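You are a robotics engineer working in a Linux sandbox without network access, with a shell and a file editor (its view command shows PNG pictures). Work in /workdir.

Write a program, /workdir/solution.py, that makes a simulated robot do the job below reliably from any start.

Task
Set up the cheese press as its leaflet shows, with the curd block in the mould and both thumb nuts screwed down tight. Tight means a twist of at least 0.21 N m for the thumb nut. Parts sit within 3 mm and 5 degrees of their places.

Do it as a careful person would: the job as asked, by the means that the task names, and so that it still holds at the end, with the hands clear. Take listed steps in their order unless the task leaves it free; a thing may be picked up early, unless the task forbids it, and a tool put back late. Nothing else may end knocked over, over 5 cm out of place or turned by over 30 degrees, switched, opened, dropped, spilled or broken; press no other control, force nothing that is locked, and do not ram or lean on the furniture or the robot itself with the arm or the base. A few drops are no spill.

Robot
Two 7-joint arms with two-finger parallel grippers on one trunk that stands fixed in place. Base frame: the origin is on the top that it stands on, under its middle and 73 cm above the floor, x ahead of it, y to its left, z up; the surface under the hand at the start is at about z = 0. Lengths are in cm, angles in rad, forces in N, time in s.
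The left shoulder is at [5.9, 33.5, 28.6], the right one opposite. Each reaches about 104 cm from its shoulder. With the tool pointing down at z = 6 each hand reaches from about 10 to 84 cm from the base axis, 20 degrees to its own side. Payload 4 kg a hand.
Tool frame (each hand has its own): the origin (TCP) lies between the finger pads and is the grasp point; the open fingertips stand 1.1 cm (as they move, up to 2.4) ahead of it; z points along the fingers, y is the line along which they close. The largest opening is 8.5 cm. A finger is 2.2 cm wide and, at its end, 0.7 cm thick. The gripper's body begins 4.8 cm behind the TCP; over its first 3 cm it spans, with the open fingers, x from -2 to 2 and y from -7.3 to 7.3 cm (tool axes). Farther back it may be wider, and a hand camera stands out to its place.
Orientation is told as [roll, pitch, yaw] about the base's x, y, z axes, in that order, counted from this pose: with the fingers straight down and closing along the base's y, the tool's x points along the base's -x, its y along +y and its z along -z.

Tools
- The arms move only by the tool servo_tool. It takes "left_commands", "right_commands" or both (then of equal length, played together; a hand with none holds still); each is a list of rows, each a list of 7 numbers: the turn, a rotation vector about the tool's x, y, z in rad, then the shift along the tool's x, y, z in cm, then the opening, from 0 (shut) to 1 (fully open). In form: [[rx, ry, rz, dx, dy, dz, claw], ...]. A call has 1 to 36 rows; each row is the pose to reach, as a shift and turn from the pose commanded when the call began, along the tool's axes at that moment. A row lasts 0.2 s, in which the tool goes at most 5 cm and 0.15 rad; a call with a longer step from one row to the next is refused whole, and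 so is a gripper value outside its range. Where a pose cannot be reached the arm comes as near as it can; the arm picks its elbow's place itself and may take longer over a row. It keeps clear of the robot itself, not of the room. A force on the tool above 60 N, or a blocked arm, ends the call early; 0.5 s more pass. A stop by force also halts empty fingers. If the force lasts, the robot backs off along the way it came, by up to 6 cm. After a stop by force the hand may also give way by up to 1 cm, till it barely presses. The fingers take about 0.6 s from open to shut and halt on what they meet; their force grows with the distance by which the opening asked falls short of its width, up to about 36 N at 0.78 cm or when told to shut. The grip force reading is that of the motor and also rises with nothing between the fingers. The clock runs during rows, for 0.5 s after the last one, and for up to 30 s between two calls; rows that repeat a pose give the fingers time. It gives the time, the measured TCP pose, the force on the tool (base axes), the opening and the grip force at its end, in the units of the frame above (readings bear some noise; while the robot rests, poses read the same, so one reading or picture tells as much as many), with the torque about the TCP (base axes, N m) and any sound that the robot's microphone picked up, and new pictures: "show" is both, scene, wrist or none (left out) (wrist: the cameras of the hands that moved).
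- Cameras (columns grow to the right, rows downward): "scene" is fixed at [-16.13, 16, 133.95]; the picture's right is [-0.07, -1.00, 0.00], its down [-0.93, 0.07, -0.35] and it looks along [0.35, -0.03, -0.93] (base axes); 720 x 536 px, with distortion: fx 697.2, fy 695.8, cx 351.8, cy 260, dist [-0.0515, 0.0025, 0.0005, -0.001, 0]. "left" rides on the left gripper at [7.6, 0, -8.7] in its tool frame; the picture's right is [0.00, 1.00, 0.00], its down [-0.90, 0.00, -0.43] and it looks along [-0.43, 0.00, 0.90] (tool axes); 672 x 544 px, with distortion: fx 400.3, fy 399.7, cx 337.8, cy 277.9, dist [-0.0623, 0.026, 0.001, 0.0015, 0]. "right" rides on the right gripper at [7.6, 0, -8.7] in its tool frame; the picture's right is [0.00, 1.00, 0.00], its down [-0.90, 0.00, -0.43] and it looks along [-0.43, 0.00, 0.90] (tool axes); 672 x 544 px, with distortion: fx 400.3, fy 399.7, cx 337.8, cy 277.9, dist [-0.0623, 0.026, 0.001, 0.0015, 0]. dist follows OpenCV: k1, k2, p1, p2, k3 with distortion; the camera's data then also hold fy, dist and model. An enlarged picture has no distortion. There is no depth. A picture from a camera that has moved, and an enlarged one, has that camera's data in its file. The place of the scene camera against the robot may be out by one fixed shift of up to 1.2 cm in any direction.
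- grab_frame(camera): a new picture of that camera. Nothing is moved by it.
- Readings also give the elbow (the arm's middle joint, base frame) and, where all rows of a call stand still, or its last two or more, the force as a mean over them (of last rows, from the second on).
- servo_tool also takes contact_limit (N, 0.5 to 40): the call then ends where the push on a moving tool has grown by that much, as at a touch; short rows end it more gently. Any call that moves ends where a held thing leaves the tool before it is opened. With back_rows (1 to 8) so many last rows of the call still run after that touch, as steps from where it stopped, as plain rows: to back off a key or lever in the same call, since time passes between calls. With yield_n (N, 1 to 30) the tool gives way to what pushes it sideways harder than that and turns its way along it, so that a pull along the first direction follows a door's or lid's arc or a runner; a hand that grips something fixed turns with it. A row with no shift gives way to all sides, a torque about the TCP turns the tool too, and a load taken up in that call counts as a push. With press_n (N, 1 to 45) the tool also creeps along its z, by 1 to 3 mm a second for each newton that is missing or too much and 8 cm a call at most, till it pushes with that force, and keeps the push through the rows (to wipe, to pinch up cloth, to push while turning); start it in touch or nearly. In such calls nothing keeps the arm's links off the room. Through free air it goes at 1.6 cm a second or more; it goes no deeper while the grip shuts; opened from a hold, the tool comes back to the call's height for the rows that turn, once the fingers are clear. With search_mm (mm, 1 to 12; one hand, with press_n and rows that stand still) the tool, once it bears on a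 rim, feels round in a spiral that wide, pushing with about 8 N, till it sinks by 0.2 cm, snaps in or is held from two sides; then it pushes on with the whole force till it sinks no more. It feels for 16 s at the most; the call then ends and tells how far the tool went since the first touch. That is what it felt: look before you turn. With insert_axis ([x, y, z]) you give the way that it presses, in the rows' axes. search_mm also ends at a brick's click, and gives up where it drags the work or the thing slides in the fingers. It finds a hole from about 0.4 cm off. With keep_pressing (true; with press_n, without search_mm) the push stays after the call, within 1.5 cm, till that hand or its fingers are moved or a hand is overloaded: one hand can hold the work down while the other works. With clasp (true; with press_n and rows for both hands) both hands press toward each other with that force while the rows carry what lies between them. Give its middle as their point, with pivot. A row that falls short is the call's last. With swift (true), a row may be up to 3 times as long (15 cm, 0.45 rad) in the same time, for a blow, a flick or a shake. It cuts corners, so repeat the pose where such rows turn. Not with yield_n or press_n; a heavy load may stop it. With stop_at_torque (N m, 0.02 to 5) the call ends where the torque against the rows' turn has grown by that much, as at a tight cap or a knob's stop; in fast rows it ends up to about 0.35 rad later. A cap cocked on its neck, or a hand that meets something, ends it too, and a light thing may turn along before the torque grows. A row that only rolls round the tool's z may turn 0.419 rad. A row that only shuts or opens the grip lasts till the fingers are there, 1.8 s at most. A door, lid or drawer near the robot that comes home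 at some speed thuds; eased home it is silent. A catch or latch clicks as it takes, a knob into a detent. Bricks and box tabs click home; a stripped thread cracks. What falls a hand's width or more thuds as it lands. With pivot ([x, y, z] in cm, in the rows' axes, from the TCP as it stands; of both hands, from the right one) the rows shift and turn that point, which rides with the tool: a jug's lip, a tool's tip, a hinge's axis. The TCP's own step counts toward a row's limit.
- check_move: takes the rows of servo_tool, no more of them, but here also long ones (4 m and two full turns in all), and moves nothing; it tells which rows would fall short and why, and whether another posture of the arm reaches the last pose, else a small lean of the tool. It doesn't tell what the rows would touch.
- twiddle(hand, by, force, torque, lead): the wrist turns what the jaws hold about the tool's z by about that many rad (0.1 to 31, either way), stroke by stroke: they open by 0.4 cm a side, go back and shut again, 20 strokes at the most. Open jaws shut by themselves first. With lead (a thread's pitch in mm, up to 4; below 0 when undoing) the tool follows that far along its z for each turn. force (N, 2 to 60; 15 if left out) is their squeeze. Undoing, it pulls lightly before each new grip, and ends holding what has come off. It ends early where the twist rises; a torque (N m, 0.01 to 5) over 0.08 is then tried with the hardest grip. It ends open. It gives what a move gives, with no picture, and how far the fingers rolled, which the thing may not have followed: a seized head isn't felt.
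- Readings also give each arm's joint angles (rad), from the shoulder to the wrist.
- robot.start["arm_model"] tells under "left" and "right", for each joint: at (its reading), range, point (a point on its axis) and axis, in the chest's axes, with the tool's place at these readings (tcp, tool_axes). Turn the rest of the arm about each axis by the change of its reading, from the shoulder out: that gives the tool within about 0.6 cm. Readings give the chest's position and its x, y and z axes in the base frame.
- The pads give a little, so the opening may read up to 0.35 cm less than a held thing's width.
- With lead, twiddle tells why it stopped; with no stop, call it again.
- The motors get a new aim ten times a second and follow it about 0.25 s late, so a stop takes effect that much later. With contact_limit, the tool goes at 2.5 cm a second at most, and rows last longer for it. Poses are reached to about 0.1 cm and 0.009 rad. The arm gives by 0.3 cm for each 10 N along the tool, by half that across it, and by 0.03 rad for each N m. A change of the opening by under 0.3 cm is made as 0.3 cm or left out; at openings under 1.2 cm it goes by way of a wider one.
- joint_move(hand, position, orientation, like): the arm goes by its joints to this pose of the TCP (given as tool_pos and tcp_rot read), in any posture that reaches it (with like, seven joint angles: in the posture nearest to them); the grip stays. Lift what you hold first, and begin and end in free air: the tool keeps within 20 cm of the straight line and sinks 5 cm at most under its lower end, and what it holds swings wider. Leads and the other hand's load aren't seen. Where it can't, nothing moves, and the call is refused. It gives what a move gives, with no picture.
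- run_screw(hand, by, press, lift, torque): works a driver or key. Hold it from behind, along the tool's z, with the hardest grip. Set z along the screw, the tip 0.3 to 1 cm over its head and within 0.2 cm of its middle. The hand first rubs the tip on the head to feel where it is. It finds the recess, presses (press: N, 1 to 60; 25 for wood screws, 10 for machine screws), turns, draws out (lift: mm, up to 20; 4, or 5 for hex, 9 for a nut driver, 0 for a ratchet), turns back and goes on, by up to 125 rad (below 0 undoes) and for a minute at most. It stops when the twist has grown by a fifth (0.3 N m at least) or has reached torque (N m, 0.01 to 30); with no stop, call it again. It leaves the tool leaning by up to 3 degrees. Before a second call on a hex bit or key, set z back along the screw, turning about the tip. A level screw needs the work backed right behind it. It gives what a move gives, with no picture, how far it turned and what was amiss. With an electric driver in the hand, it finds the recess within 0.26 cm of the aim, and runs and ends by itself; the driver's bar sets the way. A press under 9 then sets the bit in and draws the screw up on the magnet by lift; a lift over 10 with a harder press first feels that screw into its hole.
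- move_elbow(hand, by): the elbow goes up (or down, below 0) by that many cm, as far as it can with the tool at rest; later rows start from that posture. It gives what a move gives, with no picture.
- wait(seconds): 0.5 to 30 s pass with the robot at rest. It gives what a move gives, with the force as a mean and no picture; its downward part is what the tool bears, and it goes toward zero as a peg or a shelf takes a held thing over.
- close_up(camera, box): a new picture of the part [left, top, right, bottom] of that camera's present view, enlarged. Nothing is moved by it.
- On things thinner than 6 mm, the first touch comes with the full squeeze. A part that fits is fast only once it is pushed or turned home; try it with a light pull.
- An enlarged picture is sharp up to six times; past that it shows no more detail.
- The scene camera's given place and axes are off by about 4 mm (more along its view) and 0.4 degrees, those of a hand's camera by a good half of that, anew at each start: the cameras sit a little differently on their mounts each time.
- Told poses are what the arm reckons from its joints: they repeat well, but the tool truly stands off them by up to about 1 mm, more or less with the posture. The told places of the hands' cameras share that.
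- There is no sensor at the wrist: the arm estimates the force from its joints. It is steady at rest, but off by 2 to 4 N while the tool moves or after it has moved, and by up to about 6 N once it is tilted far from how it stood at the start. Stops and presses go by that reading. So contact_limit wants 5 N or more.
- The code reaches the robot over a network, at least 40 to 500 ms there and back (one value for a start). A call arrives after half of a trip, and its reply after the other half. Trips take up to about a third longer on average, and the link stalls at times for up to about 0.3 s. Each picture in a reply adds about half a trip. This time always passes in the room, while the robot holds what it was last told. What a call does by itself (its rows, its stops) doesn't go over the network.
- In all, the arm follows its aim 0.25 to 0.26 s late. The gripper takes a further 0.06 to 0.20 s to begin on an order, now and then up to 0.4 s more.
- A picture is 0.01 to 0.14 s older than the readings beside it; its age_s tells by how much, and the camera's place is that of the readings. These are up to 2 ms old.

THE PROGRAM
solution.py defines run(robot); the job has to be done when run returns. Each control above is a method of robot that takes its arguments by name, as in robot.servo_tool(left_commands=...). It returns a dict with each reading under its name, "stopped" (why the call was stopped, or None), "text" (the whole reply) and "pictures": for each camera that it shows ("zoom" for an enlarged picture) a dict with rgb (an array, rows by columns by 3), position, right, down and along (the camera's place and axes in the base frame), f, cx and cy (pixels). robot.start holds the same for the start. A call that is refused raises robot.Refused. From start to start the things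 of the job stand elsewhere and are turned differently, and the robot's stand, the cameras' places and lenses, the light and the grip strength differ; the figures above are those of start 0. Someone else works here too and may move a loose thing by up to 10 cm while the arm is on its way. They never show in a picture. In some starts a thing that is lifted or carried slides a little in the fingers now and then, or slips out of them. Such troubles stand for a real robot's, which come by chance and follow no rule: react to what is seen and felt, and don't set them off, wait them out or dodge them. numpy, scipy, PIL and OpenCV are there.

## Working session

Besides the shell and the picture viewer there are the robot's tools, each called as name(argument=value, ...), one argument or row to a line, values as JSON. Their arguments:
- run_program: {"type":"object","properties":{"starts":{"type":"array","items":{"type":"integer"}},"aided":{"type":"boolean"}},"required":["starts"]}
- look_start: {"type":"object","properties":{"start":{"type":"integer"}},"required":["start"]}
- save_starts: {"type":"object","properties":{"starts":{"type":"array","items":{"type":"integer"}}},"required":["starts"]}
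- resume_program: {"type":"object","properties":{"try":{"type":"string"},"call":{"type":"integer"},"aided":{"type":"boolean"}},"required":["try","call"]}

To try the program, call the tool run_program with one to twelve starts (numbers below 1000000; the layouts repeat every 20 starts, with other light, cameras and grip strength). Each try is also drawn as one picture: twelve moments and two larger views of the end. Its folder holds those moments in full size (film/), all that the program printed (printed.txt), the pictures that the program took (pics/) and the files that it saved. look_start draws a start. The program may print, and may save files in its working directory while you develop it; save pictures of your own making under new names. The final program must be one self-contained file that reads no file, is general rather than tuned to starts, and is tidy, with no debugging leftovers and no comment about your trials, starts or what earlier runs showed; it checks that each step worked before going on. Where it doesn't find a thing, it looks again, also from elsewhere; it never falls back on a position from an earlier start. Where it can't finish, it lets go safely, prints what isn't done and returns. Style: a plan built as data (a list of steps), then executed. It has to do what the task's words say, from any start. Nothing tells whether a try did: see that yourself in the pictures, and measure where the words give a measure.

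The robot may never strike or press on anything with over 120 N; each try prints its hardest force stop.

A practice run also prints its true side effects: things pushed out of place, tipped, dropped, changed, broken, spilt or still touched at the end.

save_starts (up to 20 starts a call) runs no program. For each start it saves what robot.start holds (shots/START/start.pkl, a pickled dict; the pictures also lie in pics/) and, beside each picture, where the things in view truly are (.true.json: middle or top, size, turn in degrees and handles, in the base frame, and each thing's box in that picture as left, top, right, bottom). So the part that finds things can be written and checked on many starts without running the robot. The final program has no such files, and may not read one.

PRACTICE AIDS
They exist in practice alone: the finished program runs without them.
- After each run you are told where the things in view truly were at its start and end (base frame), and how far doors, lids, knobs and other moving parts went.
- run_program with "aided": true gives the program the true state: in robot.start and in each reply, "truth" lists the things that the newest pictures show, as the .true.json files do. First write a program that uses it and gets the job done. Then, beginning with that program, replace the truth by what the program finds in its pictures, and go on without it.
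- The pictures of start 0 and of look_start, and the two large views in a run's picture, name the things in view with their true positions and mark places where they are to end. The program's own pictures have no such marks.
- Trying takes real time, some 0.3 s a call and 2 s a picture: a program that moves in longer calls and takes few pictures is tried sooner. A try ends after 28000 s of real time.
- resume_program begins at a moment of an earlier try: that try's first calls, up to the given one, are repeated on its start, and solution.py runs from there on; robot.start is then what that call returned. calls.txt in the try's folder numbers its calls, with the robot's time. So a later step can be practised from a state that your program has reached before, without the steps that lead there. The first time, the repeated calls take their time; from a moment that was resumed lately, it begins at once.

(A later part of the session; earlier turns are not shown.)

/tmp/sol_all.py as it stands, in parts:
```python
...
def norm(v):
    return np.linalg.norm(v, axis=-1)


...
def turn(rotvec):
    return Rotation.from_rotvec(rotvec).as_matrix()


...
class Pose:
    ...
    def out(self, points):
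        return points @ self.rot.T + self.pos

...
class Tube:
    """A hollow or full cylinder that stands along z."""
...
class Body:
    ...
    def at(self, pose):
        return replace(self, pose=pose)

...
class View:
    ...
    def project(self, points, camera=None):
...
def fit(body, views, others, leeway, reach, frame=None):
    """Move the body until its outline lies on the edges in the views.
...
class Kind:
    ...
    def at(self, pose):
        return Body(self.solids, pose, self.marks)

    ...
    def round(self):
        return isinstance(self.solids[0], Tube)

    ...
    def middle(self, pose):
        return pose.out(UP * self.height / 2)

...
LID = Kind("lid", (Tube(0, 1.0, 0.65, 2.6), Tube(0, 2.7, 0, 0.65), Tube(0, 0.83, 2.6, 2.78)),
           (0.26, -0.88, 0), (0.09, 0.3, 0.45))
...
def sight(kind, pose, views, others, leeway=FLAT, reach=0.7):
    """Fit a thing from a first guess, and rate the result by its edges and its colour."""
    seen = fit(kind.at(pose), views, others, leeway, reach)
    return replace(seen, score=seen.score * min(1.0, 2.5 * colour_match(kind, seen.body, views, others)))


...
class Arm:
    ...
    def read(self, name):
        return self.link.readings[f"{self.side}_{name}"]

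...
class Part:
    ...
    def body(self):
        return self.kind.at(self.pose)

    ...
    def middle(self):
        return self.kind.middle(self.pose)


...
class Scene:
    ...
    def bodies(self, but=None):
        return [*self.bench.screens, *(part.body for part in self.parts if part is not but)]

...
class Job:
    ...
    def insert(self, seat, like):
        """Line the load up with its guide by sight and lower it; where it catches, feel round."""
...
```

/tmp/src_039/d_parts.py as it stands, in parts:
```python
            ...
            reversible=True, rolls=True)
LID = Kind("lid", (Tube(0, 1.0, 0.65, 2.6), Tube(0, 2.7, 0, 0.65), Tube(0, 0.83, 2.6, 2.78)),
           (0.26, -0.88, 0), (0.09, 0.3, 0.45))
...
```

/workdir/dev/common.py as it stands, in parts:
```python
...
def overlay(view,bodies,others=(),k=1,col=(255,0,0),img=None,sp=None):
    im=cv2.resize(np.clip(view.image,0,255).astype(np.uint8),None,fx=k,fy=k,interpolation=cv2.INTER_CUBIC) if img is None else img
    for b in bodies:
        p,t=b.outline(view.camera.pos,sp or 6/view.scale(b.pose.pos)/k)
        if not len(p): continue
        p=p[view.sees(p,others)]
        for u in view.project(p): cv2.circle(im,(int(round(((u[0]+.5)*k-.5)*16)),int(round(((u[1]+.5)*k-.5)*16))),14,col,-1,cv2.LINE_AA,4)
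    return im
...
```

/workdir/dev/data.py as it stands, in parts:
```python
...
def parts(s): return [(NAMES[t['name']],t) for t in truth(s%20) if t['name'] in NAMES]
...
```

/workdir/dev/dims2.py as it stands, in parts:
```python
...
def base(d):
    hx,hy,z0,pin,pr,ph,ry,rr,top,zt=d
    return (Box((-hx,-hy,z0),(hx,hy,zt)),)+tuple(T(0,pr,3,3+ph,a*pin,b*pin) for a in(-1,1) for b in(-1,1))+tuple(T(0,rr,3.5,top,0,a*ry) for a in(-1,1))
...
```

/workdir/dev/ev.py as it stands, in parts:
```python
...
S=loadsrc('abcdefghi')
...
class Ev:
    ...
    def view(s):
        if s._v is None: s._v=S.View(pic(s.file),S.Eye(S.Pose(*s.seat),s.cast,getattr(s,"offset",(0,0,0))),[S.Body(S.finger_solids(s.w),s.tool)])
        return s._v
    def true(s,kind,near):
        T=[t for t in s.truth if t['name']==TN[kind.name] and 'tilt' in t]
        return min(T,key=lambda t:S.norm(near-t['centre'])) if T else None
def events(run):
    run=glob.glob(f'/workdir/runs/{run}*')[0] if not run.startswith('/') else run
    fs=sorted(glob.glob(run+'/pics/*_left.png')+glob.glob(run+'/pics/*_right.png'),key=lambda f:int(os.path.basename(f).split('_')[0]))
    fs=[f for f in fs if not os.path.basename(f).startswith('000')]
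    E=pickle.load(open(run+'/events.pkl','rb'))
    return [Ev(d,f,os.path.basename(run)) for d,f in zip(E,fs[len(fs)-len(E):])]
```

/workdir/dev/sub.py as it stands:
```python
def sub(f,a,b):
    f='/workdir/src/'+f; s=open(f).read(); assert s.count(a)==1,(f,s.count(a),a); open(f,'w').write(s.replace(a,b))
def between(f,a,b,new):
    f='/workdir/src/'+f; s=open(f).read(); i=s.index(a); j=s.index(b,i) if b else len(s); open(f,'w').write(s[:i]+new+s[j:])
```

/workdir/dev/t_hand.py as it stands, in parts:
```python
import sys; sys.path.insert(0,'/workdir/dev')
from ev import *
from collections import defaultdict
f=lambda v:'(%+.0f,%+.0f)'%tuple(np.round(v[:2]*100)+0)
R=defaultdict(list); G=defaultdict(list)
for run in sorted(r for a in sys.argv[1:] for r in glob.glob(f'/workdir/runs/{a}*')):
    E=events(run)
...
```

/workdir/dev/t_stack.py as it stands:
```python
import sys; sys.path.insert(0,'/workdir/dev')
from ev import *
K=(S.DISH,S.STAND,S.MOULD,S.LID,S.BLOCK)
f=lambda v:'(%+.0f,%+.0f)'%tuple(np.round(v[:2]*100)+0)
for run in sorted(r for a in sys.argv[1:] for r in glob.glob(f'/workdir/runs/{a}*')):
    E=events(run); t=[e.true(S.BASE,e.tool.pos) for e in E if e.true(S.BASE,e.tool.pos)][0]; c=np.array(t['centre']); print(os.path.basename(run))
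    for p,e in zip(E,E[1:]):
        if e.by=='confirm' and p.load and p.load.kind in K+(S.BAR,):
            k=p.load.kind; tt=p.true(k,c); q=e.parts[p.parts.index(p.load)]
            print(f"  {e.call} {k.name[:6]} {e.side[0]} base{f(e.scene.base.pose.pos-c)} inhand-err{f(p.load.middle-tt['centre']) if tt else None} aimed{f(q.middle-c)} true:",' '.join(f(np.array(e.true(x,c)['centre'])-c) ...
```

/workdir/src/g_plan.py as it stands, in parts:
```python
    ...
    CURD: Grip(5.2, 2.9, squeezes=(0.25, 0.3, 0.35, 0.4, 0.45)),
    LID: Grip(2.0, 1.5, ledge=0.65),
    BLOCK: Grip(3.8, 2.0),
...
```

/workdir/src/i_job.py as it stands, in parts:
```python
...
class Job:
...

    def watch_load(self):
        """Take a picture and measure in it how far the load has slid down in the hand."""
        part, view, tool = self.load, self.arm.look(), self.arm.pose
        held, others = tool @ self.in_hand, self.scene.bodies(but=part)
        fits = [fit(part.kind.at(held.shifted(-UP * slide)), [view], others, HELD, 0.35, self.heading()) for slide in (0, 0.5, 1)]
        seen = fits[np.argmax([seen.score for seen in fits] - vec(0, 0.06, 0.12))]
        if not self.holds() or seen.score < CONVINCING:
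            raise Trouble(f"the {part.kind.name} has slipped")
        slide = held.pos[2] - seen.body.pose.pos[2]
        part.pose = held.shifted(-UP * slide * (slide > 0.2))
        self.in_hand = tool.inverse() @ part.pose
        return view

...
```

```bash
cd /workdir; python dev/rep.py 042 | cut -c1-330; python dev/t_stack.py 040 042 | cut -c1-220; cat /tmp/mc3.txt | cut -c1-200; grep -B12 -A3 "joint_move was refused" runs/042_start66/log.txt | cut -c1-200
```

```text
042_start66 428 t1509 | 102:!curd:take left hand was stopped:  5 (left hand): held thing left tool; comm 259:!thumb:take joint_move was refused: it found no way there; nothing moved  | tw 3.1 3.1 0.0T 0.0T 1.0T 0.7T 0.3T 2.2T 0.0T 0.0T 0.0T 0.0T 0.0T 0.0T
042_start67 420 t1492 | 127:relay-pressing 233:!thumb:take left hand was stopped:  5 (left hand): held thing left tool; comm | tw 3.1 2.8T 0.0T 0.2T 0.7T 0.0T 2.1T 0.0T 0.0T 0.3T 0.0T 0.0T 0.0T
042_start68 373 t1328 |  | tw 3.1 3.1 0.5T 0.0T 0.2T 2.2T 0.0T 0.3T 0.0T 0.0T 0.0T 0.0T 0.0T 0.0T
042_start69 409 t1458 | 105:!curd:take left hand was stopped:  4 (left hand): held thing left tool; comm | tw 3.1 3.1 0.7T 0.0T 0.2T 0.8T 0.0T 3.1 0.0T 0.0T 0.0T 0.0T 0.0T 0.0T
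042_start70 381 t1476 |  | tw 3.1 3.1 0.3T 0.0T 0.3T 0.7T 0.0T 2.9T 0.0T 0.0T 0.0T 0.0T 0.0T 0.0T
042_start71 365 t1347 |  | tw 3.1 3.1 0.3T 0.0T 0.2T 0.7T 2.1T 0.4T 0.0T 0.0T 0.0T 0.0T 0.0T 0.0T
042_start72 378 t1324 | 183:blocked-collar(3.04) | tw 3.1 3.1 0.5T 0.0T 0.7T 2.7T 0.0T 0.2T 0.0T 0.0T 0.4T 0.0T 0.0T 0.0T
042_start73 384 t1334 |  | tw 3.1 3.1 0.0T 0.0T 0.6T 1.2T 0.0T 3.1 0.0T 0.0T 0.0T 0.0T 0.0T 0.4T
042_start74 403 t1613 | 55:relay-draining | tw 3.1 3.1 0.0T 0.0T 3.1 3.1 0.0T 0.0T 3.1 0.0T 0.0T 0.0T 0.0T 0.0T 3.1
042_start75 387 t1436 | 246:blocked-thumb(1.36) | tw 3.1 3.1 0.9T 0.0T 3.1 3.1 0.0T 0.0T 3.1 0.0T 0.0T 3.1 0.0T 0.0T 3.1
040_start52
  54 whey d l base(-7,+7) inhand-err(-9,+0) aimed(-11,+9) true: (-10,+0)
  72 draini l base(-11,+6) inhand-err(-7,+13) aimed(-14,+8) true: (-10,+0) (+0,+0)
  89 mould l base(-14,+7) inhand-err(-13,+13) aimed(-8,+5) true: (-10,+0) (+0,+0) (+10,-10)
  130 lid r base(+5,-6) inhand-err(-4,-11) aimed(+17,-11) true: (-10,+0) (+0,+0) (+10,+0) (+20,+0)
  148 pressi r base(+5,-4) inhand-err(-3,+2) aimed(+6,-4) true: (-10,+0) (+0,+0) (+10,+0) (+0,+0) (+0,-10)
  167 cross  r base(+6,-2) inhand-err(+6,-13) aimed(+5,-4) true: (-10,+0) (+0,+0) (+10,+0) (+0,+0) (+0,-10)
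040_start55
  78 whey d l base(+7,+0) inhand-err(+7,-10) aimed(-2,-5) true: (-10,+0)
  96 draini l base(+7,-4) inhand-err(+0,-8) aimed(+10,+0) true: (-10,+0) (+10,+0)
  114 mould l base(+7,+1) inhand-err(+3,-3) aimed(+5,+4) true: (-10,+0) (+10,+0) (+10,+10)
  154 lid r base(+5,+9) inhand-err(-2,+1) aimed(+18,+5) true: (-10,+0) (+10,+0) (+20,+10) (+20,+10)
  172 pressi r base(+5,+10) inhand-err(+0,+2) aimed(+10,+11) true: (-10,+0) (+10,+0) (+20,+10) (+20,+10) (+10,+10)
  191 cross  r base(+1,+11) inhand-err(-7,+3) aimed(+6,+10) true: (-10,+0) (+10,+0) (+20,+10) (+20,+10) (+10,+10)
040_start60
  54 whey d l base(+6,-2) inhand-err(+4,+10) aimed(-2,+2) true: (-10,+0)
  74 draini r base(+9,+3) inhand-err(+0,+5) aimed(+5,+7) true: (-10,+0) (+0,+10)
  125 mould r base(+7,-1) inhand-err(-3,-1) aimed(+3,+3) true: (-10,+0) (+0,+10) (+0,+0)
  162 lid r base(+8,+1) inhand-err(-2,-3) aimed(+1,+7) true: (-10,+0) (+0,+10) (+0,+0) (+0,+10)
  240 pressi l base(+5,+1) inhand-err(-1,+1) aimed(+5,+5) true: (-10,+0) (+0,+10) (+0,+0) (+0,+0) (+10,+0)
  259 cross  l base(+5,+2) inhand-err(-2,+5) aimed(+7,+2) true: (-10,+0) (+0,+10) (+0,+0) (+0,+0) (+10,+0)
040_start63
  54 whey d l base(-3,-2) inhand-err(+10,+4) aimed(-1,-1) true: (-10,+0)
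  72 draini l base(+3,-5) inhand-err(-4,+3) aimed(+6,-2) true: (-10,+0) (+10,+0)
  90 mould l base(-3,-2) inhand-err(+8,-3) aimed(-1,-6) true: (-10,+0) (+0,+0) (+0,+0)
  133 lid r base(+0,-4) inhand-err(-12,-17) aimed(+1,-5) true: (-10,+0) (+0,+0) (+0,+10) (+10,+10)
  151 pressi r base(-2,-2) inhand-err(+3,-9) aimed(-5,+0) true: (-10,+0) (+0,+0) (+0,+10) (+0,+0) (+0,+10)
  171 cross  r base(-3,-3) inhand-err(+4,-10) aimed(-6,-8) true: (-10,+0) (+0,+0) (+0,+10) (+0,+0) (+0,+10)
040_start64
  55 whey d l base(-1,+1) inhand-err(+1,+1) aimed(+1,+7) true: (+0,+10)
  74 draini r base(+3,-1) inhand-err(-2,-2) aimed(+5,-1) true: (+0,+10) (+10,+0)
  92 mould r base(+4,-2) inhand-err(-9,-4) aimed(+7,+4) true: (+0,+10) (+10,+10) (+10,+10)
  130 lid r base(+1,+0) inhand-err(-11,-10) aimed(+8,+4) true: (+0,+10) (+10,+10) (+10,+10) (+10,+20)
  147 pressi r base(-1,+2) inhand-err(+2,-7) aimed(+8,+5) true: (+0,+10) (+10,+10) (+10,+10) (+10,+20) (+10,+10)
  168 cross  r base(+2,+1) inhand-err(-3,+4) aimed(-4,+5) true: (+0,+10) (+10,+10) (+10,+10) (+10,+20) (+10,+10)
040_start65
  54 whey d l base(-3,-6) inhand-err(-5,-1) aimed(+2,-5) true: (+10,+0)
  74 draini r base(+12,+4) inhand-err(-1,+1) aimed(+18,-2) true: (+10,+0) (+10,+0)
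  92 mould r base(+10,+0) inhand-err(+2,-1) aimed(+10,+4) true: (+10,+0) (+10,+0) (+0,+0)
  130 lid r base(+10,+4) inhand-err(+4,+6) aimed(+4,+6) true: (+10,+0) (+10,+0) (+0,+0) (+0,+0)
  165 pressi r base(+11,+4) inhand-err(+9,+4) aimed(+10,+2) true: (+10,+0) (+10,+0) (+0,+0) (+0,+0) (+0,+0)
  184 cross  r base(+12,+2) inhand-err(-1,+7) aimed(+10,+4) true: (+10,+0) (+10,+0) (+0,+0) (+0,+0) (+0,+0)
042_start66
  54 whey d l base(+12,+5) inhand-err(+15,+7) aimed(+12,+8) true: (+0,+0)
  75 draini l base(+13,+7) inhand-err(+10,+0) aimed(+9,+15) true: (+0,+0) (+0,+10)
  93 mould l base(+11,+7) inhand-err(+11,+1) aimed(+8,+13) true: (+0,+0) (+0,+10) (+0,+10)
  159 lid l base(+10,+8) inhand-err(-2,+7) aimed(+14,+12) true: (+0,+0) (+0,+10) (+10,+0) (+20,+0)
  177 pressi l base(+9,+10) inhand-err(+5,-1) aimed(+10,+7) true: (+0,+0) (+0,+10) (+10,+0) (+10,+0) (+0,+0)
  198 cross  r base(-1,-2) inhand-err(+3,-4) aimed(+4,+1) true: (+0,+0) (+0,+10) (+10,+0) (+10,+0) (+0,+0)
042_start67
  54 whey d l base(+14,-8) inhand-err(+9,-13) aimed(+14,-11) true: (+0,+10)
  73 draini r base(+2,-4) inhand-err(-8,-12) aimed(+0,-7) true: (+0,+10) (+0,+0)
  90 mould r base(+3,-1) inhand-err(-8,-5) aimed(+6,-2) true: (+0,+10) (+0,+0) (+10,+0)
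  127 lid r base(+1,-2) inhand-err(-13,-18) aimed(+10,-2) true: (+0,+10) (+0,+0) (+10,+10) (+20,+10)
  162 pressi r base(-4,-4) inhand-err(-3,+2) aimed(+2,+3) true: (+0,+10) (+0,+0) (+10,+10) (+10,+10) (+0,+10)
  180 cross  r base(-2,-5) inhand-err(-2,-6) aimed(-2,-5) true: (+0,+10) (+0,+0) (+10,+10) (+10,+10) (+0,+10)
042_start68
  54 whey d l base(+16,-10) inhand-err(+15,-11) aimed(+12,-10) true: (+0,+0)
  72 draini l base(+16,-11) inhand-err(+14,-6) aimed(+10,-14) true: (+0,+0) (+0,-10)
  90 mould l base(+16,-5) inhand-err(+13,-6) aimed(+15,-6) true: (+0,+0) (+10,+0) (+0,+0)
  134 lid r base(+6,+3) inhand-err(+1,-1) aimed(+3,+7) true: (+0,+0) (+10,+0) (+0,+0) (+0,+10)
  152 pressi r base(+5,+3) inhand-err(+0,-3) aimed(+4,+7) true: (+0,+0) (+10,+0) (+0,+0) (+0,+10) (+0,+10)
  171 cross  r base(+1,+2) inhand-err(+4,+5) aimed(+8,-1) true: (+0,+0) (+10,+0) (+0,+0) (+0,+10) (+0,+10)
042_start69
  54 whey d l base(+2,-6) inhand-err(+6,-6) aimed(+6,-7) true: (+0,+0)
  73 draini l base(-2,-5) inhand-err(-9,-2) aimed(-7,-3) true: (+0,+0) (+0,+0)
  93 mould l base(+0,-5) inhand-err(-3,-2) aimed(-4,-1) true: (+0,+0) (+0,+0) (+0,+0)
  161 lid l base(+1,-7) inhand-err(-4,+1) aimed(+6,-8) true: (+0,+0) (+0,+0) (+0,+0) (+10,+0)
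  179 pressi l base(+0,-6) inhand-err(-2,-4) aimed(-4,-3) true: (+0,+0) (+0,+0) (+0,+0) (+10,+0) (+0,+0)
  200 cross  r base(+1,+0) inhand-err(+3,+5) aimed(-3,+7) true: (+0,+0) (+0,+0) (+0,+0) (+10,+0) (+0,+0)
042_start70
  53 whey d l base(-4,+3) inhand-err(+4,+1) aimed(-3,+10) true: (+0,+0)
  73 draini l base(-5,+6) inhand-err(-4,+6) aimed(-2,+12) true: (+0,+0) (+10,+10)
  93 mould l base(-6,+3) inhand-err(-14,+1) aimed(-11,+11) true: (+0,+0) (+10,+10) (+0,+0)
  133 lid l base(-8,+3) inhand-err(-7,+8) aimed(-5,+4) true: (+0,+0) (+10,+10) (+0,+0) (+0,+0)
  151 pressi l base(-9,+4) inhand-err(-7,+1) aimed(-2,+4) true: (+0,+0) (+10,+10) (+0,+0) (+0,+0) (+10,+0)
  172 cross  r base(-8,-2) inhand-err(+0,-6) aimed(-6,-5) true: (+0,+0) (+10,+10) (+0,+0) (+0,+0) (+10,+0)
042_start71
  56 whey d r base(+4,-8) inhand-err(+2,-4) aimed(+4,-11) true: (+0,-10)
  74 draini r base(+9,-8) inhand-err(+13,-8) aimed(+18,-10) true: (+0,-10) (+10,+0)
  92 mould r base(+9,-9) inhand-err(+12,+3) aimed(+2,-8) true: (+0,-10) (+0,+0) (-10,-10)
  128 lid r base(+5,-8) inhand-err(+0,-10) aimed(-2,-17) true: (+0,-10) (+0,+0) (-10,-10) (-10,+0)
  146 pressi r base(+6,-8) inhand-err(+5,-6) aimed(+3,-2) true: (+0,-10) (+0,+0) (-10,-10) (-10,+0) (+0,+0)
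  165 cross  r base(-1,-7) inhand-err(+9,-9) aimed(+1,-11) true: (+0,-10) (+0,+0) (-10,-10) (-10,+0) (+0,+0)
042_start72
  54 whey d l base(+7,-3) inhand-err(+7,-1) aimed(+8,+4) true: (+10,+0)
  71 draini l base(+5,-2) inhand-err(-5,+1) aimed(+13,-1) true: (+10,+0) (+10,+0)
  89 mould l base(+10,+0) inhand-err(+8,-1) aimed(+15,+5) true: (+10,+0) (+10,+0) (+10,+10)
  131 lid r base(+4,-5) inhand-err(-7,-9) aimed(+17,-3) true: (+10,+0) (+10,+0) (+10,+10) (+30,+10)
  149 pressi r base(+3,-5) inhand-err(+2,-12) aimed(+20,-11) true: (+10,+0) (+10,+0) (+10,+10) (+30,+10) (+30,+0)
  167 cross  r base(+8,-1) inhand-err(+4,-1) aimed(-1,+3) true: (+10,+0) (+10,+0) (+10,+10) (+30,+10) (+30,+0)
042_start73
  54 whey d l base(+2,+1) inhand-err(+10,+0) aimed(+7,-4) true: (+0,-10)
  74 draini l base(+1,+3) inhand-err(-1,-5) aimed(+11,+5) true: (+0,-10) (+10,+10)
  93 mould l base(+1,+5) inhand-err(-9,+6) aimed(+0,+2) true: (+0,-10) (+10,+10) (+10,+0)
  133 lid l base(-3,+1) inhand-err(-10,+4) aimed(+1,+5) true: (+0,-10) (+10,+10) (+10,+0) (+10,+0)
  150 pressi l base(-1,+1) inhand-err(-6,+4) aimed(+15,-13) true: (+0,-10) (+10,+10) (+10,+0) (+20,-10) (+20,-10)
  171 cross  r base(-7,-7) inhand-err(+0,-9) aimed(-8,-7) true: (+0,-10) (+10,+10) (+10,+0) (+20,-10) (+20,-10)
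042_start74
  55 whey d l base(+9,-8) inhand-err(+11,-8) aimed(+3,-9) true: (+0,+0)
  92 draini r base(+5,+5) inhand-err(-9,+4) aimed(+1,+9) true: (+0,+0) (+0,+10)
  110 mould r base(+6,+4) inhand-err(+5,+7) aimed(+7,+6) true: (+0,+0) (+0,+10) (+10,+0)
  149 lid l base(+13,-2) inhand-err(+3,-1) aimed(+11,-3) true: (+0,+0) (+0,+10) (+10,+0) (+10,+0)
  168 pressi r base(+1,+6) inhand-err(-5,+3) aimed(+3,+0) true: (+0,+0) (+0,+10) (+10,+0) (+10,+0) (+10,+0)
  190 cross  r base(+6,+3) inhand-err(+8,+5) aimed(+8,+7) true: (+0,+0) (+0,+10) (+10,+0) (+10,+0) (+10,+0)
042_start75
  54 whey d l base(+4,+5) inhand-err(+7,+5) aimed(+2,+6) true: (+0,+0)
  71 draini l base(+1,+4) inhand-err(+2,+5) aimed(+1,-2) true: (+0,+0) (+0,+0)
  89 mould l base(-1,+5) inhand-err(-5,+6) aimed(-1,+6) true: (+0,+0) (+0,+0) (+0,+0)
  129 lid r base(-1,-12) inhand-err(-8,-12) aimed(-3,-16) true: (+0,+0) (+0,+0) (+0,+0) (+10,-10)
  147 pressi r base(-3,-10) inhand-err(+0,-8) aimed(-3,-7) true: (+0,+0) (+0,+0) (+0,+0) (+0,+0) (+0,+0)
  166 cross  r base(-8,-11) inhand-err(-2,-8) aimed(-8,-14) true: (+0,+0) (+0,+0) (+0,+0) (+0,+0) (+0,+0)
['COLLAR', 'up', '15', '3'] fails 0 100s
038_start14 [ 22.  -10.6] base [35.5  8.8] [ 0.7 -0.7  0. ] ['FAIL'] 239s
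039_start58 [18.9  6.1] base [40.5 19. ] [-1.   0.3  0. ] ['FAIL'] 64s
['COLLAR', 'side', '15', '4'] fails 2 698s
['BLOCK', 'side', '15', '5'] fails 0 171s
['BLOCK', 'down', '6', '6'] fails 0 175s
['CURD', 'side', '15', '7'] fails 0 109s
['MOULD', 'side', '15', '8'] fails 0 47s
['LID', 'up', '15', '9'] fails 0 30s
['NUT', 'up', '20', '10'] fails 0 26s
['STAND', 'up', '15', '11'] fails 0 21s
['DISH', 'up', '15', '12'] fails 0 28s
[238 t583]   seated True collar at [40.7, 31.3, 16.7] tilt 0 err [0.06, 0.05, -0.01] ttilt 0 0.71/35/0.12
[238 t583]  confirm collar at [40.7, 31.3, 16.7] tilt 0 err [0.06, 0.05, -0.01] ttilt 0 off [0.11, 0.05, -0.0]
[238 t583] CHOOSE thumb nut right cost 2.3 yaw 150>-120 lean 14>14 to [40.6, 16.9, 18.1] direct
[243 t599]   follow True thumb nut at [16.7, 2.1, 0.7] tilt 0 err [-0.01, 0.01, -0.06] ttilt 0 0.88/88/0.05 0.75/219/0.01 +3
[249 t609]  take True w 3.12 37.8 0.58/91/0.09 +1 j3 -0.686
[252 t617]   load thumb nut at [40.6, 17.0, 24.3] tilt 0 err [-0.01, -0.04, 0.14] ttilt 0 0.70/89/0.10 0.51/89/0.15 0.35/88/0.15
[252 t617]   base  [0.03, -0.03, -7.83] ttilt 0 dyaw 0.2 0.90 0.00/0/0.00
[254 t626]   lower left 0.06 F [-1.5, 1.2, 0.9]
[257 t629]   base  [-0.01, -0.04, -7.83] ttilt 0 dyaw 0.2 0.93 0.76/34/0.01
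[257 t629]   seated True thumb nut at [40.5, 16.8, 18.8] tilt 0 err [-0.0, -0.02, -0.0] ttilt 0 0.99/70/0.03
[257 t629]  confirm thumb nut at [40.5, 16.8, 18.8] tilt 0 err [-0.0, -0.02, -0.0] ttilt 0 off [-0.02, 0.02, 0.0]
[257 t629] CHOOSE thumb nut left cost 2.2 yaw 120>180 lean 0>0 to [40.5, 31.2, 18.1] direct
[259 t639] TROUBLE in take joint_move was refused: it found no way there; nothing moved 
[260 t641]  hand freed
[272 t670]  BASE again base at [40.5, 24.0, 2.5] tilt 0 err [0.01, -0.02, -7.83] ttilt 0 dyaw 0.0 0.79/760/0.02 +4
[272 t670]  on press False False thumb nut at [24.3, 4.0, 1.7] tilt 0 err [0.08, 0.01, -0.06] ttilt 0 0.14(0.01)/198/0.10 0.24(0.02)/206/0.59 0.20(0.02)/214/0.36 +2
```

```bash
cd /workdir && python dev/t_hand.py 038 039 040 042 | cut -c1-60; cat > dev/t_bias4.py <<'E'
import sys; sys.path.insert(0,'/workdir/dev')
from ev import *
from collections import defaultdict
f=lambda v:'(%+.0f,%+.0f)'%tuple(np.round(v[:2]*100)+0)
R=defaultdict(list)
for run in sorted(r for a in sys.argv[1:] for r in glob.glob(f'/workdir/runs/{a}*')):
    E=events(run)
    for i,e in enumerate(E[:-1]):
        H=S.turn(S.UP*np.arctan2(-e.tool.rot[0,1],e.tool.rot[1,1]))
        if abs(e.tool.tilt-np.pi)>.1: continue
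        def note(tag,k,pose):
            t=e.true(k,k.middle(pose))
            if t and t['tilt']<3:
                d=(k.middle(pose)-t['centre'])@H
                if S.norm(d[:2])<.5: R[tag,k.name].append(d)
        if e.by=='take' and E[i+1].load and i and E[i-1].by=='take':
            j=E[i+1].parts.index(E[i+1].load); p=e.parts[j]; k=p.kind
            note('1 hover',k,p.pose)
            note('2 between',k,S.fit(p.body,[e.view],e.scene.bodies(but=p),S.FLAT,0.5).body.pose)
        if e.by=='watch_load' and e.load:
            note('3 held',e.load.kind,e.load.pose)
            if E[i+1].by=='confirm':
                n=E[i+1]; g={S.STAND:S.DISH,S.MOULD:S.STAND,S.LID:S.MOULD,S.BLOCK:S.LID,S.CURD:S.MOULD}.get(e.load.kind)
                note('4 base for '+e.load.kind.name[:6],S.BASE,n.scene.base.pose)
                if g: note('5 guide for '+e.load.kind.name[:6],g,[q for q in n.parts if q.kind is g][0].pose)
        if e.by=='confirm' and E[i-1].load:
            j=E[i-1].parts.index(E[i-1].load); p=E[i+1].parts[j]
            note('6 seated',p.kind,p.pose); note('7 base after '+p.kind.name[:6],S.BASE,E[i+1].scene.base.pose)
for k,v in sorted(R.items()): v=np.array(v); print(f'{k[0]:22}{k[1][:8]:9}',len(v),'mean',f(v.mean(0)),'sd',f(v.std(0)))
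E
python dev/t_bias4.py 038 039 040 042
```

```text
in hand whey dis 32 mean (-2,-1) sd (+8,+4) (+6,+1) (-16,+3)
in hand draining 32 mean (+3,+0) sd (+5,+6) (+2,-2) (-4,+3) 
in hand mould 32 mean (+1,+0) sd (+5,+5) (-2,+5) (+5,+10) (-
in hand curd blo 32 mean (+2,+0) sd (+5,+4) (+1,-8) (+0,+5) 
in hand lid 32 mean (+9,-2) sd (+5,+5) (+5,-12) (-4,+5) (+7,
in hand pressing 31 mean (+2,+0) sd (+6,+4) (+3,-3) (-2,+4) 
in hand cross ba 31 mean (-1,+1) sd (+5,+5) (+0,-5) (-7,+0) 
in hand collar 61 mean (+3,+0) sd (+7,+5) (+1,+1) (-6,-9) (-
in hand thumb nu 56 mean (+1,-1) sd (+7,+4) (-1,-4) (+3,-5) 
guide draining 32 mean (+1,+0) sd (+3,+4) (-7,-10) (-1,+1) (
guide mould 32 mean (+3,+2) sd (+3,+4) (+5,+7) (+0,+0) (+1,+
guide curd blo 32 mean (+1,+0) sd (+3,+3) (+3,-2) (+2,+3) (-
guide lid 32 mean (+0,+0) sd (+3,+3) (+2,-1) (+1,+2) (-4,-7)
guide pressing 31 mean (+1,+2) sd (+8,+3) (+1,+0) (+6,+3) (+
1 hover               collar    28 mean (+2,+0) sd (+9,+3)
1 hover               cross ba  19 mean (+0,+2) sd (+6,+4)
1 hover               curd blo  27 mean (+1,+1) sd (+6,+4)
1 hover               draining  15 mean (+1,+0) sd (+4,+4)
1 hover               lid       31 mean (+3,+0) sd (+6,+5)
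1 hover               mould     32 mean (+2,+0) sd (+7,+4)
1 hover               pressing  19 mean (+3,+1) sd (+7,+5)
1 hover               thumb nu  32 mean (+2,+0) sd (+7,+4)
1 hover               whey dis  30 mean (+1,+2) sd (+5,+7)
2 between             collar    28 mean (+2,+0) sd (+10,+3)
2 between             cross ba  19 mean (+2,+2) sd (+9,+3)
2 between             curd blo  27 mean (+1,+1) sd (+7,+5)
2 between             draining  15 mean (+0,+1) sd (+5,+4)
2 between             lid       31 mean (+7,+1) sd (+7,+5)
2 between             mould     32 mean (+1,+0) sd (+7,+4)
2 between             pressing  19 mean (+3,+1) sd (+7,+5)
2 between             thumb nu  32 mean (+2,+0) sd (+10,+3)
2 between             whey dis  30 mean (+1,+0) sd (+4,+7)
3 held                collar    29 mean (+1,+1) sd (+9,+4)
3 held                cross ba  19 mean (+2,+1) sd (+8,+5)
3 held                curd blo  31 mean (+1,+2) sd (+7,+5)
3 held                draining  15 mean (+3,-1) sd (+7,+4)
3 held                lid       31 mean (+7,+0) sd (+8,+4)
3 held                mould     32 mean (+1,+0) sd (+9,+4)
3 held                pressing  19 mean (+2,+1) sd (+7,+5)
3 held                thumb nu  33 mean (+0,+0) sd (+10,+5)
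3 held                whey dis  30 mean (-1,-5) sd (+7,+6)
4 base for collar     base      28 mean (-2,+0) sd (+9,+5)
4 base for cross      base      19 mean (+1,+1) sd (+8,+5)
4 base for curd b     base      32 mean (-2,+2) sd (+6,+6)
4 base for draini     base      15 mean (+0,+0) sd (+6,+6)
4 base for lid        base      31 mean (-2,+1) sd (+6,+5)
4 base for mould      base      32 mean (-1,+0) sd (+7,+5)
4 base for pressi     base      19 mean (+0,+0) sd (+6,+5)
4 base for thumb      base      32 mean (-2,+0) sd (+8,+4)
4 base for whey d     base      30 mean (+0,-3) sd (+5,+6)
5 guide for curd b    mould     32 mean (+0,+1) sd (+7,+5)
5 guide for draini    whey dis  15 mean (+2,+0) sd (+4,+6)
5 guide for lid       mould     31 mean (-1,+2) sd (+7,+4)
5 guide for mould     draining  32 mean (+3,+2) sd (+8,+6)
5 guide for pressi    lid       19 mean (-2,+2) sd (+12,+5)
6 seated              collar    28 mean (+0,+0) sd (+10,+4)
6 seated              cross ba  19 mean (+1,+2) sd (+8,+5)
6 seated              curd blo  32 mean (+2,+1) sd (+8,+5)
6 seated              draining  15 mean (+1,+0) sd (+6,+6)
6 seated              lid       31 mean (+2,+3) sd (+6,+5)
6 seated              mould     32 mean (+1,+1) sd (+7,+5)
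6 seated              pressing  19 mean (+3,+1) sd (+6,+6)
6 seated              thumb nu  32 mean (-1,-1) sd (+7,+5)
6 seated              whey dis  30 mean (+2,+0) sd (+7,+6)
7 base after collar   base      28 mean (-1,+0) sd (+9,+5)
7 base after cross    base      19 mean (-1,+2) sd (+8,+4)
7 base after curd b   base      32 mean (-1,+1) sd (+7,+5)
7 base after draini   base      15 mean (+0,-1) sd (+5,+4)
7 base after lid      base      31 mean (-1,+1) sd (+6,+5)
7 base after mould    base      32 mean (+0,+0) sd (+7,+5)
7 base after pressi   base      19 mean (+1,+0) sd (+6,+6)
7 base after thumb    base      32 mean (+1,-1) sd (+8,+4)
7 base after whey d   base      30 mean (+0,+0) sd (+5,+8)
```

```bash
cd /workdir && cat > dev/t_lid.py <<'E'
import sys; sys.path.insert(0,'/workdir/dev')
from ev import *
from dataclasses import replace
f=lambda v:'(%+.0f,%+.0f)'%tuple(np.round(v[:2]*100)+0)
C=[]
for run in sorted(r for a in ('038','039','040','042') for r in glob.glob(f'/workdir/runs/{a}*')):
    E=events(run)
    for i,e in enumerate(E[:-1]):
        if e.by=='take' and E[i+1].load and E[i+1].load.kind is S.LID and E[i-1].by=='take':
            j=E[i+1].parts.index(E[i+1].load)
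            for tag,x in (('hover',E[i-1]),('between',e)):
                t=x.true(S.LID,e.parts[j].middle)
                if t: C.append((tag,x,e.parts[j].pose,x.parts[j],t))
T=S.Tube
def test(name,solids):
    k=replace(S.LID,solids=solids); out=[]
    for tag in ('hover','between'):
        D=[];sc=[]
        for g,e,pose,p,t in C:
            if g!=tag: continue
            H=S.turn(S.UP*np.arctan2(-e.tool.rot[0,1],e.tool.rot[1,1]))
            s=S.fit(k.at(pose),[e.view],e.scene.bodies(but=p),S.FLAT,0.5); D.append((s.body.pose.pos-t['centre'])@H); sc.append(s.score)
        out.append(f'{tag} {f(np.mean(D,0))} sd {f(np.std(D,0))} {np.mean(sc):.3f}')
    print(name,*out,flush=True)
for th,kr,kc,top,r in [(0.65,1.0,2.6,2.78,2.7),(0.72,1.0,2.6,2.78,2.7),(0.79,1.0,2.6,2.78,2.7),(0.79,1.0,2.65,2.8,2.7),(0.79,1.0,2.7,2.8,2.7),(0.72,1.0,2.68,2.8,2.7),(0.65,1.0,2.6,2.78,2.65),(0.72,1.0,2.6,2.78,2.65),(0.79,1.0,2.65,2.8,2.65),(0.65,1.0,2.6,2.78,2.75)]:
    test((th,kr,kc,top,r),(T(0,kr,th,kc),T(0,r,0,th),T(0,.83,kc,top)))
tag,e,pose,p,t=C[1]; im=overlay(e.view,[S.LID.at(pose)],k=3,sp=0.25); c=(e.view.project(S.LID.middle(pose))*3).astype(int)
cv2.imwrite('/tmp/a.png',im[max(c[1]-330,0):c[1]+330,max(c[0]-400,0):c[0]+400,::-1]); print(t)
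E
python dev/t_lid.py
```

```text
(0.65, 1.0, 2.6, 2.78, 2.7) hover (+4,+0) sd (+7,+5) 0.766 between (+8,+1) sd (+7,+5) 0.764
(0.72, 1.0, 2.6, 2.78, 2.7) hover (+3,+0) sd (+7,+5) 0.764 between (+5,+1) sd (+7,+5) 0.710
(0.79, 1.0, 2.6, 2.78, 2.7) hover (+1,+0) sd (+7,+5) 0.752 between (+2,+1) sd (+7,+5) 0.634
(0.79, 1.0, 2.65, 2.8, 2.7) hover (+1,+0) sd (+7,+5) 0.757 between (+2,+1) sd (+7,+5) 0.646
(0.79, 1.0, 2.7, 2.8, 2.7) hover (+0,+0) sd (+7,+5) 0.752 between (+1,+1) sd (+7,+5) 0.643
(0.72, 1.0, 2.68, 2.8, 2.7) hover (+2,+0) sd (+7,+5) 0.758 between (+4,+1) sd (+7,+5) 0.668
(0.65, 1.0, 2.6, 2.78, 2.65) hover (+6,+0) sd (+8,+5) 0.704 between (+3,+1) sd (+7,+5) 0.651
(0.72, 1.0, 2.6, 2.78, 2.65) hover (+4,+0) sd (+7,+5) 0.724 between (+4,+1) sd (+7,+5) 0.661
(0.79, 1.0, 2.65, 2.8, 2.65) hover (+1,+0) sd (+7,+5) 0.743 between (+1,+1) sd (+8,+5) 0.678
(0.65, 1.0, 2.6, 2.78, 2.75) hover (+5,+0) sd (+7,+5) 0.561 between (+13,+1) sd (+7,+5) 0.658
{'name': 'mould lid', 'centre': [33.8, -0.5, 2.4], 'size': [5.4, 5.4, 2.8], 'yaw': -128.0, 'tilt': 0, 'foot_top_z': [1.0, 3.8]}
```

View /tmp/a.png

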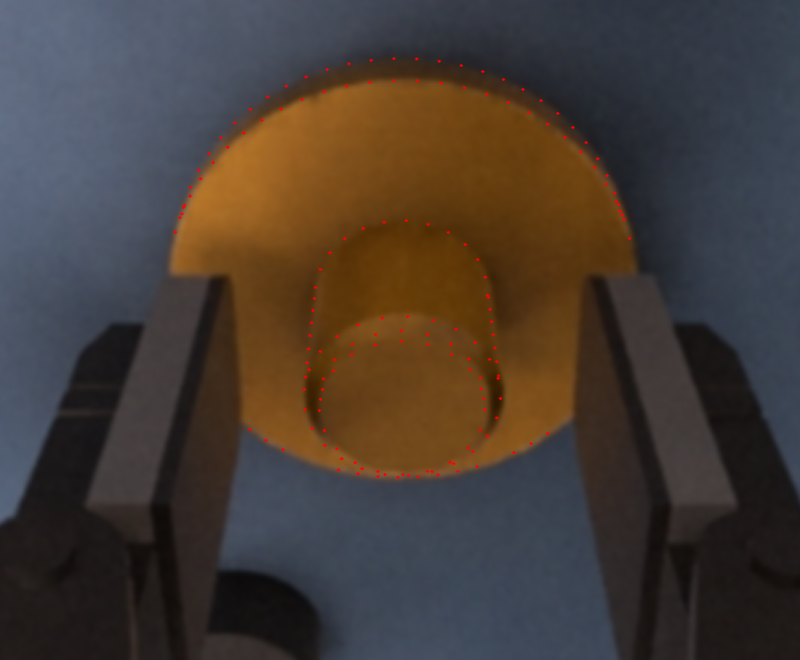

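```bash
cd /workdir && python - <<'E'
s=open('dev/t_lid.py').read()
i=s.index('for th,kr')
s=s[:i]+'''
for lo,th,kc,top,rb in [(0.1,0.65,2.6,2.78,2.55),(0.18,0.65,2.6,2.78,2.5),(0.18,0.62,2.6,2.78,2.5),(0.18,0.68,2.6,2.78,2.5),(0.18,0.65,2.63,2.8,2.5),(0.25,0.65,2.63,2.8,2.4),(0.15,0.68,2.65,2.8,2.55),(0.15,0.72,2.65,2.8,2.55)]:
    test((lo,th,kc,top,rb),(T(0,1.0,th,kc),T(0,2.7,lo,th),T(0,.83,kc,top),T(0,rb,0,lo)))
for lo,th,hi,rt in [(0.15,0.65,0.8,2.55),(0.15,0.6,0.75,2.55),(0.12,0.68,0.8,2.58)]:
    test((lo,th,hi,rt),(T(0,1.0,hi,2.63),T(0,2.7,lo,th),T(0,.83,2.63,2.8),T(0,rt,0,hi)))
'''
open('dev/t_lid.py','w').write(s)
E
python dev/t_lid.py; sed -n 1,114p src/b_shapes.py
```

```text
(0.1, 0.65, 2.6, 2.78, 2.55) hover (+5,+0) sd (+7,+5) 0.775 between (+6,+1) sd (+7,+5) 0.773
(0.18, 0.65, 2.6, 2.78, 2.5) hover (+5,+0) sd (+7,+5) 0.786 between (+6,+1) sd (+7,+5) 0.770
(0.18, 0.62, 2.6, 2.78, 2.5) hover (+6,+0) sd (+7,+5) 0.789 between (+7,+1) sd (+7,+5) 0.729
(0.18, 0.68, 2.6, 2.78, 2.5) hover (+4,+0) sd (+7,+5) 0.784 between (+5,+1) sd (+7,+5) 0.791
(0.18, 0.65, 2.63, 2.8, 2.5) hover (+4,+0) sd (+7,+5) 0.779 between (+5,+1) sd (+7,+5) 0.758
(0.25, 0.65, 2.63, 2.8, 2.4) hover (+5,+0) sd (+7,+5) 0.790 between (+6,+1) sd (+7,+5) 0.692
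(0.15, 0.68, 2.65, 2.8, 2.55) hover (+3,+0) sd (+7,+5) 0.772 between (+5,+1) sd (+7,+5) 0.772
(0.15, 0.72, 2.65, 2.8, 2.55) hover (+2,+0) sd (+7,+5) 0.769 between (+4,+1) sd (+7,+5) 0.790
(0.15, 0.65, 0.8, 2.55) hover (+5,+0) sd (+7,+5) 0.592 between (+6,+1) sd (+7,+5) 0.674
(0.15, 0.6, 0.75, 2.55) hover (+7,+0) sd (+7,+5) 0.578 between (+7,+1) sd (+7,+5) 0.619
(0.12, 0.68, 0.8, 2.58) hover (+4,+0) sd (+7,+5) 0.641 between (+5,+1) sd (+7,+5) 0.701

# --------------------------------------------------------------------------------------- shapes

@dataclass(frozen=True)
class Tube:
    """A hollow or full cylinder that stands along z."""
    inner: float
    outer: float
    low: float
    high: float
    x: float = 0.0
    y: float = 0.0

    def distance(self, points):
        radius = np.hypot(points[..., 0] - self.x, points[..., 1] - self.y)
        across = np.maximum(radius - self.outer, self.inner - radius if self.inner else -np.inf)
        along = np.maximum(points[..., 2] - self.high, self.low - points[..., 2])
        return np.hypot(np.maximum(across, 0), np.maximum(along, 0)) + np.minimum(np.maximum(across, along), 0)

    def hides(self, points, eye, margin):
        ray = eye - points
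        rise = np.where(np.abs(ray[:, 2]) < 1e-9, 1e-9, ray[:, 2])
        ends = (vec(self.low - margin, self.high + margin)[:, None] - points[:, 2]) / rise
        first, last = np.maximum(ends.min(0), 0), np.minimum(ends.max(0), 1)
        start, flat = points[:, :2] - (self.x, self.y), ray[:, :2]
        nearest = np.clip(-(start * flat).sum(1) / np.maximum((flat ** 2).sum(1), 1e-9), first, last)
        radii = [norm(start + flat * t[:, None]) for t in (nearest, first, last)]
        return (first < last) & (radii[0] < self.outer + margin) & (np.maximum(*radii[1:]) > self.inner - margin)

    def outline(self, eye, spacing):
        """Points and tangents of the rims, and of the sides as seen from the eye."""
        for radius in filter(None, (self.inner, self.outer)):
            angles = np.linspace(0, 2 * np.pi, max(12, int(2 * np.pi * radius / spacing)), endpoint=False)
            ring = np.c_[np.cos(angles), np.sin(angles), 0 * angles]
            for z in (self.low, self.high):
                yield ring * radius + (self.x, self.y, z), np.cross(UP, ring)
        sight = eye[:2] - (self.x, self.y)
        if norm(sight) > self.outer:
            heights = np.arange(self.low + spacing, self.high - spacing / 2, spacing)
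            for side in (-1, 1):
                angle = np.arctan2(sight[1], sight[0]) + side * np.arccos(self.outer / norm(sight))
                foot = vec(self.x + self.outer * np.cos(angle), self.y + self.outer * np.sin(angle), 0)
                yield foot + heights[:, None] * UP, np.tile(UP, (len(heights), 1))

    def skin(self, spacing):
        """Points all over the surface."""
        spots = [(r, z) for z in (self.low, self.high) for r in spread(self.inner, self.outer, spacing)]
        spots += [(r, z) for r in filter(None, (self.inner, self.outer)) for z in spread(self.low, self.high, spacing)]
        return np.array([(self.x + r * np.cos(a), self.y + r * np.sin(a), z)
                         for r, z in spots for a in spread(0, 2 * np.pi, spacing / r)])


@dataclass(frozen=True)
class Box:
    low: tuple
    high: tuple

    def distance(self, points):
        gap = np.maximum(points - self.high, self.low - points)
        return norm(np.maximum(gap, 0)) + np.minimum(gap.max(-1), 0)

    def hides(self, points, eye, margin):
        ray = np.where(np.abs(eye - points) < 1e-9, 1e-9, eye - points)
        ends = (np.array([vec(*self.low) - margin, vec(*self.high) + margin])[:, None] - points) / ray
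        return np.maximum(ends.min(0).max(1), 0) < np.minimum(ends.max(0).min(1), 1)

    def grid(self, spacing, free):
        ticks = [spread(self.low[k], self.high[k], spacing) if k in free else (self.low[k], self.high[k])
                 for k in range(3)]
        return np.stack(np.meshgrid(*ticks), -1).reshape(-1, 3)

    def outline(self, eye, spacing):
        for k in range(3):
            points = self.grid(spacing, [k])
            yield points, np.tile(np.eye(3)[k], (len(points), 1))

    def skin(self, spacing):
        return np.vstack([self.grid(spacing, free) for free in ((0, 1), (1, 2), (0, 2), (0,), (1,), (2,), ())])


def spread(low, high, spacing):
    """The middles of equal pieces of a stretch, about so far apart."""
    count = max(1, round((high - low) / spacing))
    return low + (np.arange(count) + 0.5) * (high - low) / count


@dataclass(frozen=True)
class Body:
    """Solids at a pose. Marks are further edges that show on the solids, such as holes."""
    solids: tuple
    pose: Pose
    marks: tuple = ()

    def at(self, pose):
        return replace(self, pose=pose)

    def distance(self, points):
        local = self.pose.into(points)
        return np.min([solid.distance(local) for solid in self.solids], 0)

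    def hides(self, points, eye, margin):
        local, eye = self.pose.into(points), self.pose.into(eye)
        return np.any([solid.hides(local, eye, margin) for solid in self.solids], 0)

    def outline(self, eye, spacing):
        pieces = [piece for solid in self.solids + self.marks for piece in solid.outline(self.pose.into(eye), spacing)]
        points, tangents = (np.vstack(part) for part in zip(*pieces))
        points, tangents = self.pose.out(points), tangents @ self.pose.rot.T
        seen = ~self.hides(points, eye, -0.02)
        return points[seen], tangents[seen]

    def skin(self, spacing):
        return self.pose.out(np.vstack([solid.skin(spacing) for solid in self.solids]))
```

```bash
cd /workdir && python - <<'E'
s=open('dev/t_lid.py').read()
i=s.index('\nfor lo,th,kc')
s=s[:i]+'''
for lo,th,kc,top,rb in [(0.15,0.76,2.65,2.8,2.55),(0.15,0.79,2.65,2.8,2.55),(0.2,0.79,2.65,2.8,2.5),(0.25,0.79,2.65,2.8,2.45),(0.3,0.79,2.65,2.8,2.4),(0.2,0.79,2.6,2.79,2.5),(0.2,0.79,2.7,2.79,2.5),(0.2,0.76,2.65,2.79,2.5)]:
    test((lo,th,kc,top,rb),(T(0,1.0,th,kc),T(0,2.7,lo,th),T(0,.83,kc,top),T(0,rb,0,lo)))
test('plain knob',(T(0,1.0,.79,2.78),T(0,2.7,.2,.79),T(0,2.5,0,.2)))
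test('plain knob',(T(0,1.0,.79,2.72),T(0,2.7,.2,.79),T(0,2.5,0,.2)))
'''
open('dev/t_lid.py','w').write(s)
E
python dev/t_lid.py
```

```text
(0.15, 0.76, 2.65, 2.8, 2.55) hover (+1,+0) sd (+7,+5) 0.766 between (+3,+1) sd (+7,+5) 0.772
(0.15, 0.79, 2.65, 2.8, 2.55) hover (+1,+0) sd (+7,+5) 0.762 between (+2,+1) sd (+7,+5) 0.758
(0.2, 0.79, 2.65, 2.8, 2.5) hover (+1,+0) sd (+7,+5) 0.766 between (+2,+1) sd (+7,+5) 0.765
(0.25, 0.79, 2.65, 2.8, 2.45) hover (+1,+0) sd (+7,+5) 0.769 between (+1,+1) sd (+7,+5) 0.765
(0.3, 0.79, 2.65, 2.8, 2.4) hover (+1,+0) sd (+7,+5) 0.775 between (+0,+1) sd (+7,+5) 0.766
(0.2, 0.79, 2.6, 2.79, 2.5) hover (+1,+0) sd (+7,+5) 0.762 between (+2,+1) sd (+7,+5) 0.755
(0.2, 0.79, 2.7, 2.79, 2.5) hover (+0,+0) sd (+7,+5) 0.758 between (+1,+1) sd (+7,+5) 0.760
(0.2, 0.76, 2.65, 2.79, 2.5) hover (+1,+0) sd (+7,+5) 0.769 between (+2,+1) sd (+7,+5) 0.785
plain knob hover (-1,+0) sd (+7,+5) 0.778 between (+2,+1) sd (+7,+5) 0.722
plain knob hover (+0,+0) sd (+7,+5) 0.790 between (+1,+1) sd (+7,+5) 0.768
```

```bash
cd /workdir && cat > /tmp/e.py <<'E'
import sys; sys.path.insert(0,'/workdir/dev')
from sub import *
sub('d_parts.py','(Tube(0, 1.0, 0.65, 2.6), Tube(0, 2.7, 0, 0.65), Tube(0, 0.83, 2.6, 2.78)),','(Tube(0, 1.0, 0.78, 2.65), Tube(0, 2.7, 0.25, 0.78), Tube(0, 2.45, 0, 0.25), Tube(0, 0.83, 2.65, 2.8)),')
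sub('g_plan.py','ledge=0.65','ledge=0.8')
E
python /tmp/e.py; cat > dev/t_guide.py <<'E'
import sys; sys.path.insert(0,'/workdir/dev')
from ev import *
from collections import defaultdict
f=lambda v:'(%+.0f,%+.0f)'%tuple(np.round(v[:2]*100)+0)
R=defaultdict(list)
G={S.STAND:S.DISH,S.MOULD:S.STAND,S.LID:S.MOULD,S.BLOCK:S.LID,S.CURD:S.MOULD}
for run in sorted(r for a in sys.argv[1:] for r in glob.glob(f'/workdir/runs/{a}*')):
    E=events(run); conf={}
    for i,e in enumerate(E[:-1]):
        if e.by=='confirm' and E[i-1].load:
            j=E[i-1].parts.index(E[i-1].load); n=E[i+1]; k=n.parts[j].kind
            s=S.sight(k.shaded,n.parts[j].pose,[e.view],[p.body for p in n.parts if p is not n.parts[j]],S.SETTLED,0.3)
            conf[k]=s.body.pose.pos-n.scene.base.pose.pos
        if e.by=='watch_load' and e.load and E[i+1].by=='confirm' and e.load.kind in G:
            g=G[e.load.kind]; n=E[i+1]; q=[q for q in e.parts if q.kind is g][0]
            t=e.true(g,q.middle); tb=e.true(S.BASE,q.middle)
            if not(t and tb and g in conf): continue
            true=np.array(t['centre'])-tb['centre']
            new=S.sight(g.shaded,q.pose,[e.view],e.scene.bodies(but=q),S.SETTLED,0.3)
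            a=conf[g]-true; b=new.body.pose.pos-n.scene.base.pose.pos-true
            R[e.load.kind.name].append((a[:2],b[:2],(a+b)[:2]/2,true[:2]))
for k,v in R.items():
    v=np.array(v); print(k[:8],len(v),*[f'{n} rms {np.sqrt((v[:,i]**2).sum(1).mean()):.3f} max {S.norm(v[:,i]).max():.2f}' for i,n in enumerate(('confirm','again','mean','true'))])
E
python dev/t_guide.py 038 039 040 042
```

```text
draining 32 confirm rms 0.055 max 0.11 again rms 0.076 max 0.32 mean rms 0.058 max 0.19 true rms 0.094 max 0.20
mould 32 confirm rms 0.052 max 0.09 again rms 0.060 max 0.10 mean rms 0.054 max 0.09 true rms 0.077 max 0.14
curd blo 32 confirm rms 0.040 max 0.09 again rms 0.084 max 0.40 mean rms 0.056 max 0.22 true rms 0.092 max 0.20
lid 32 confirm rms 0.064 max 0.28 again rms 0.047 max 0.09 mean rms 0.049 max 0.14 true rms 0.105 max 0.28
pressing 31 confirm rms 0.047 max 0.08 again rms 0.117 max 0.45 mean rms 0.069 max 0.21 true rms 0.147 max 0.32
```

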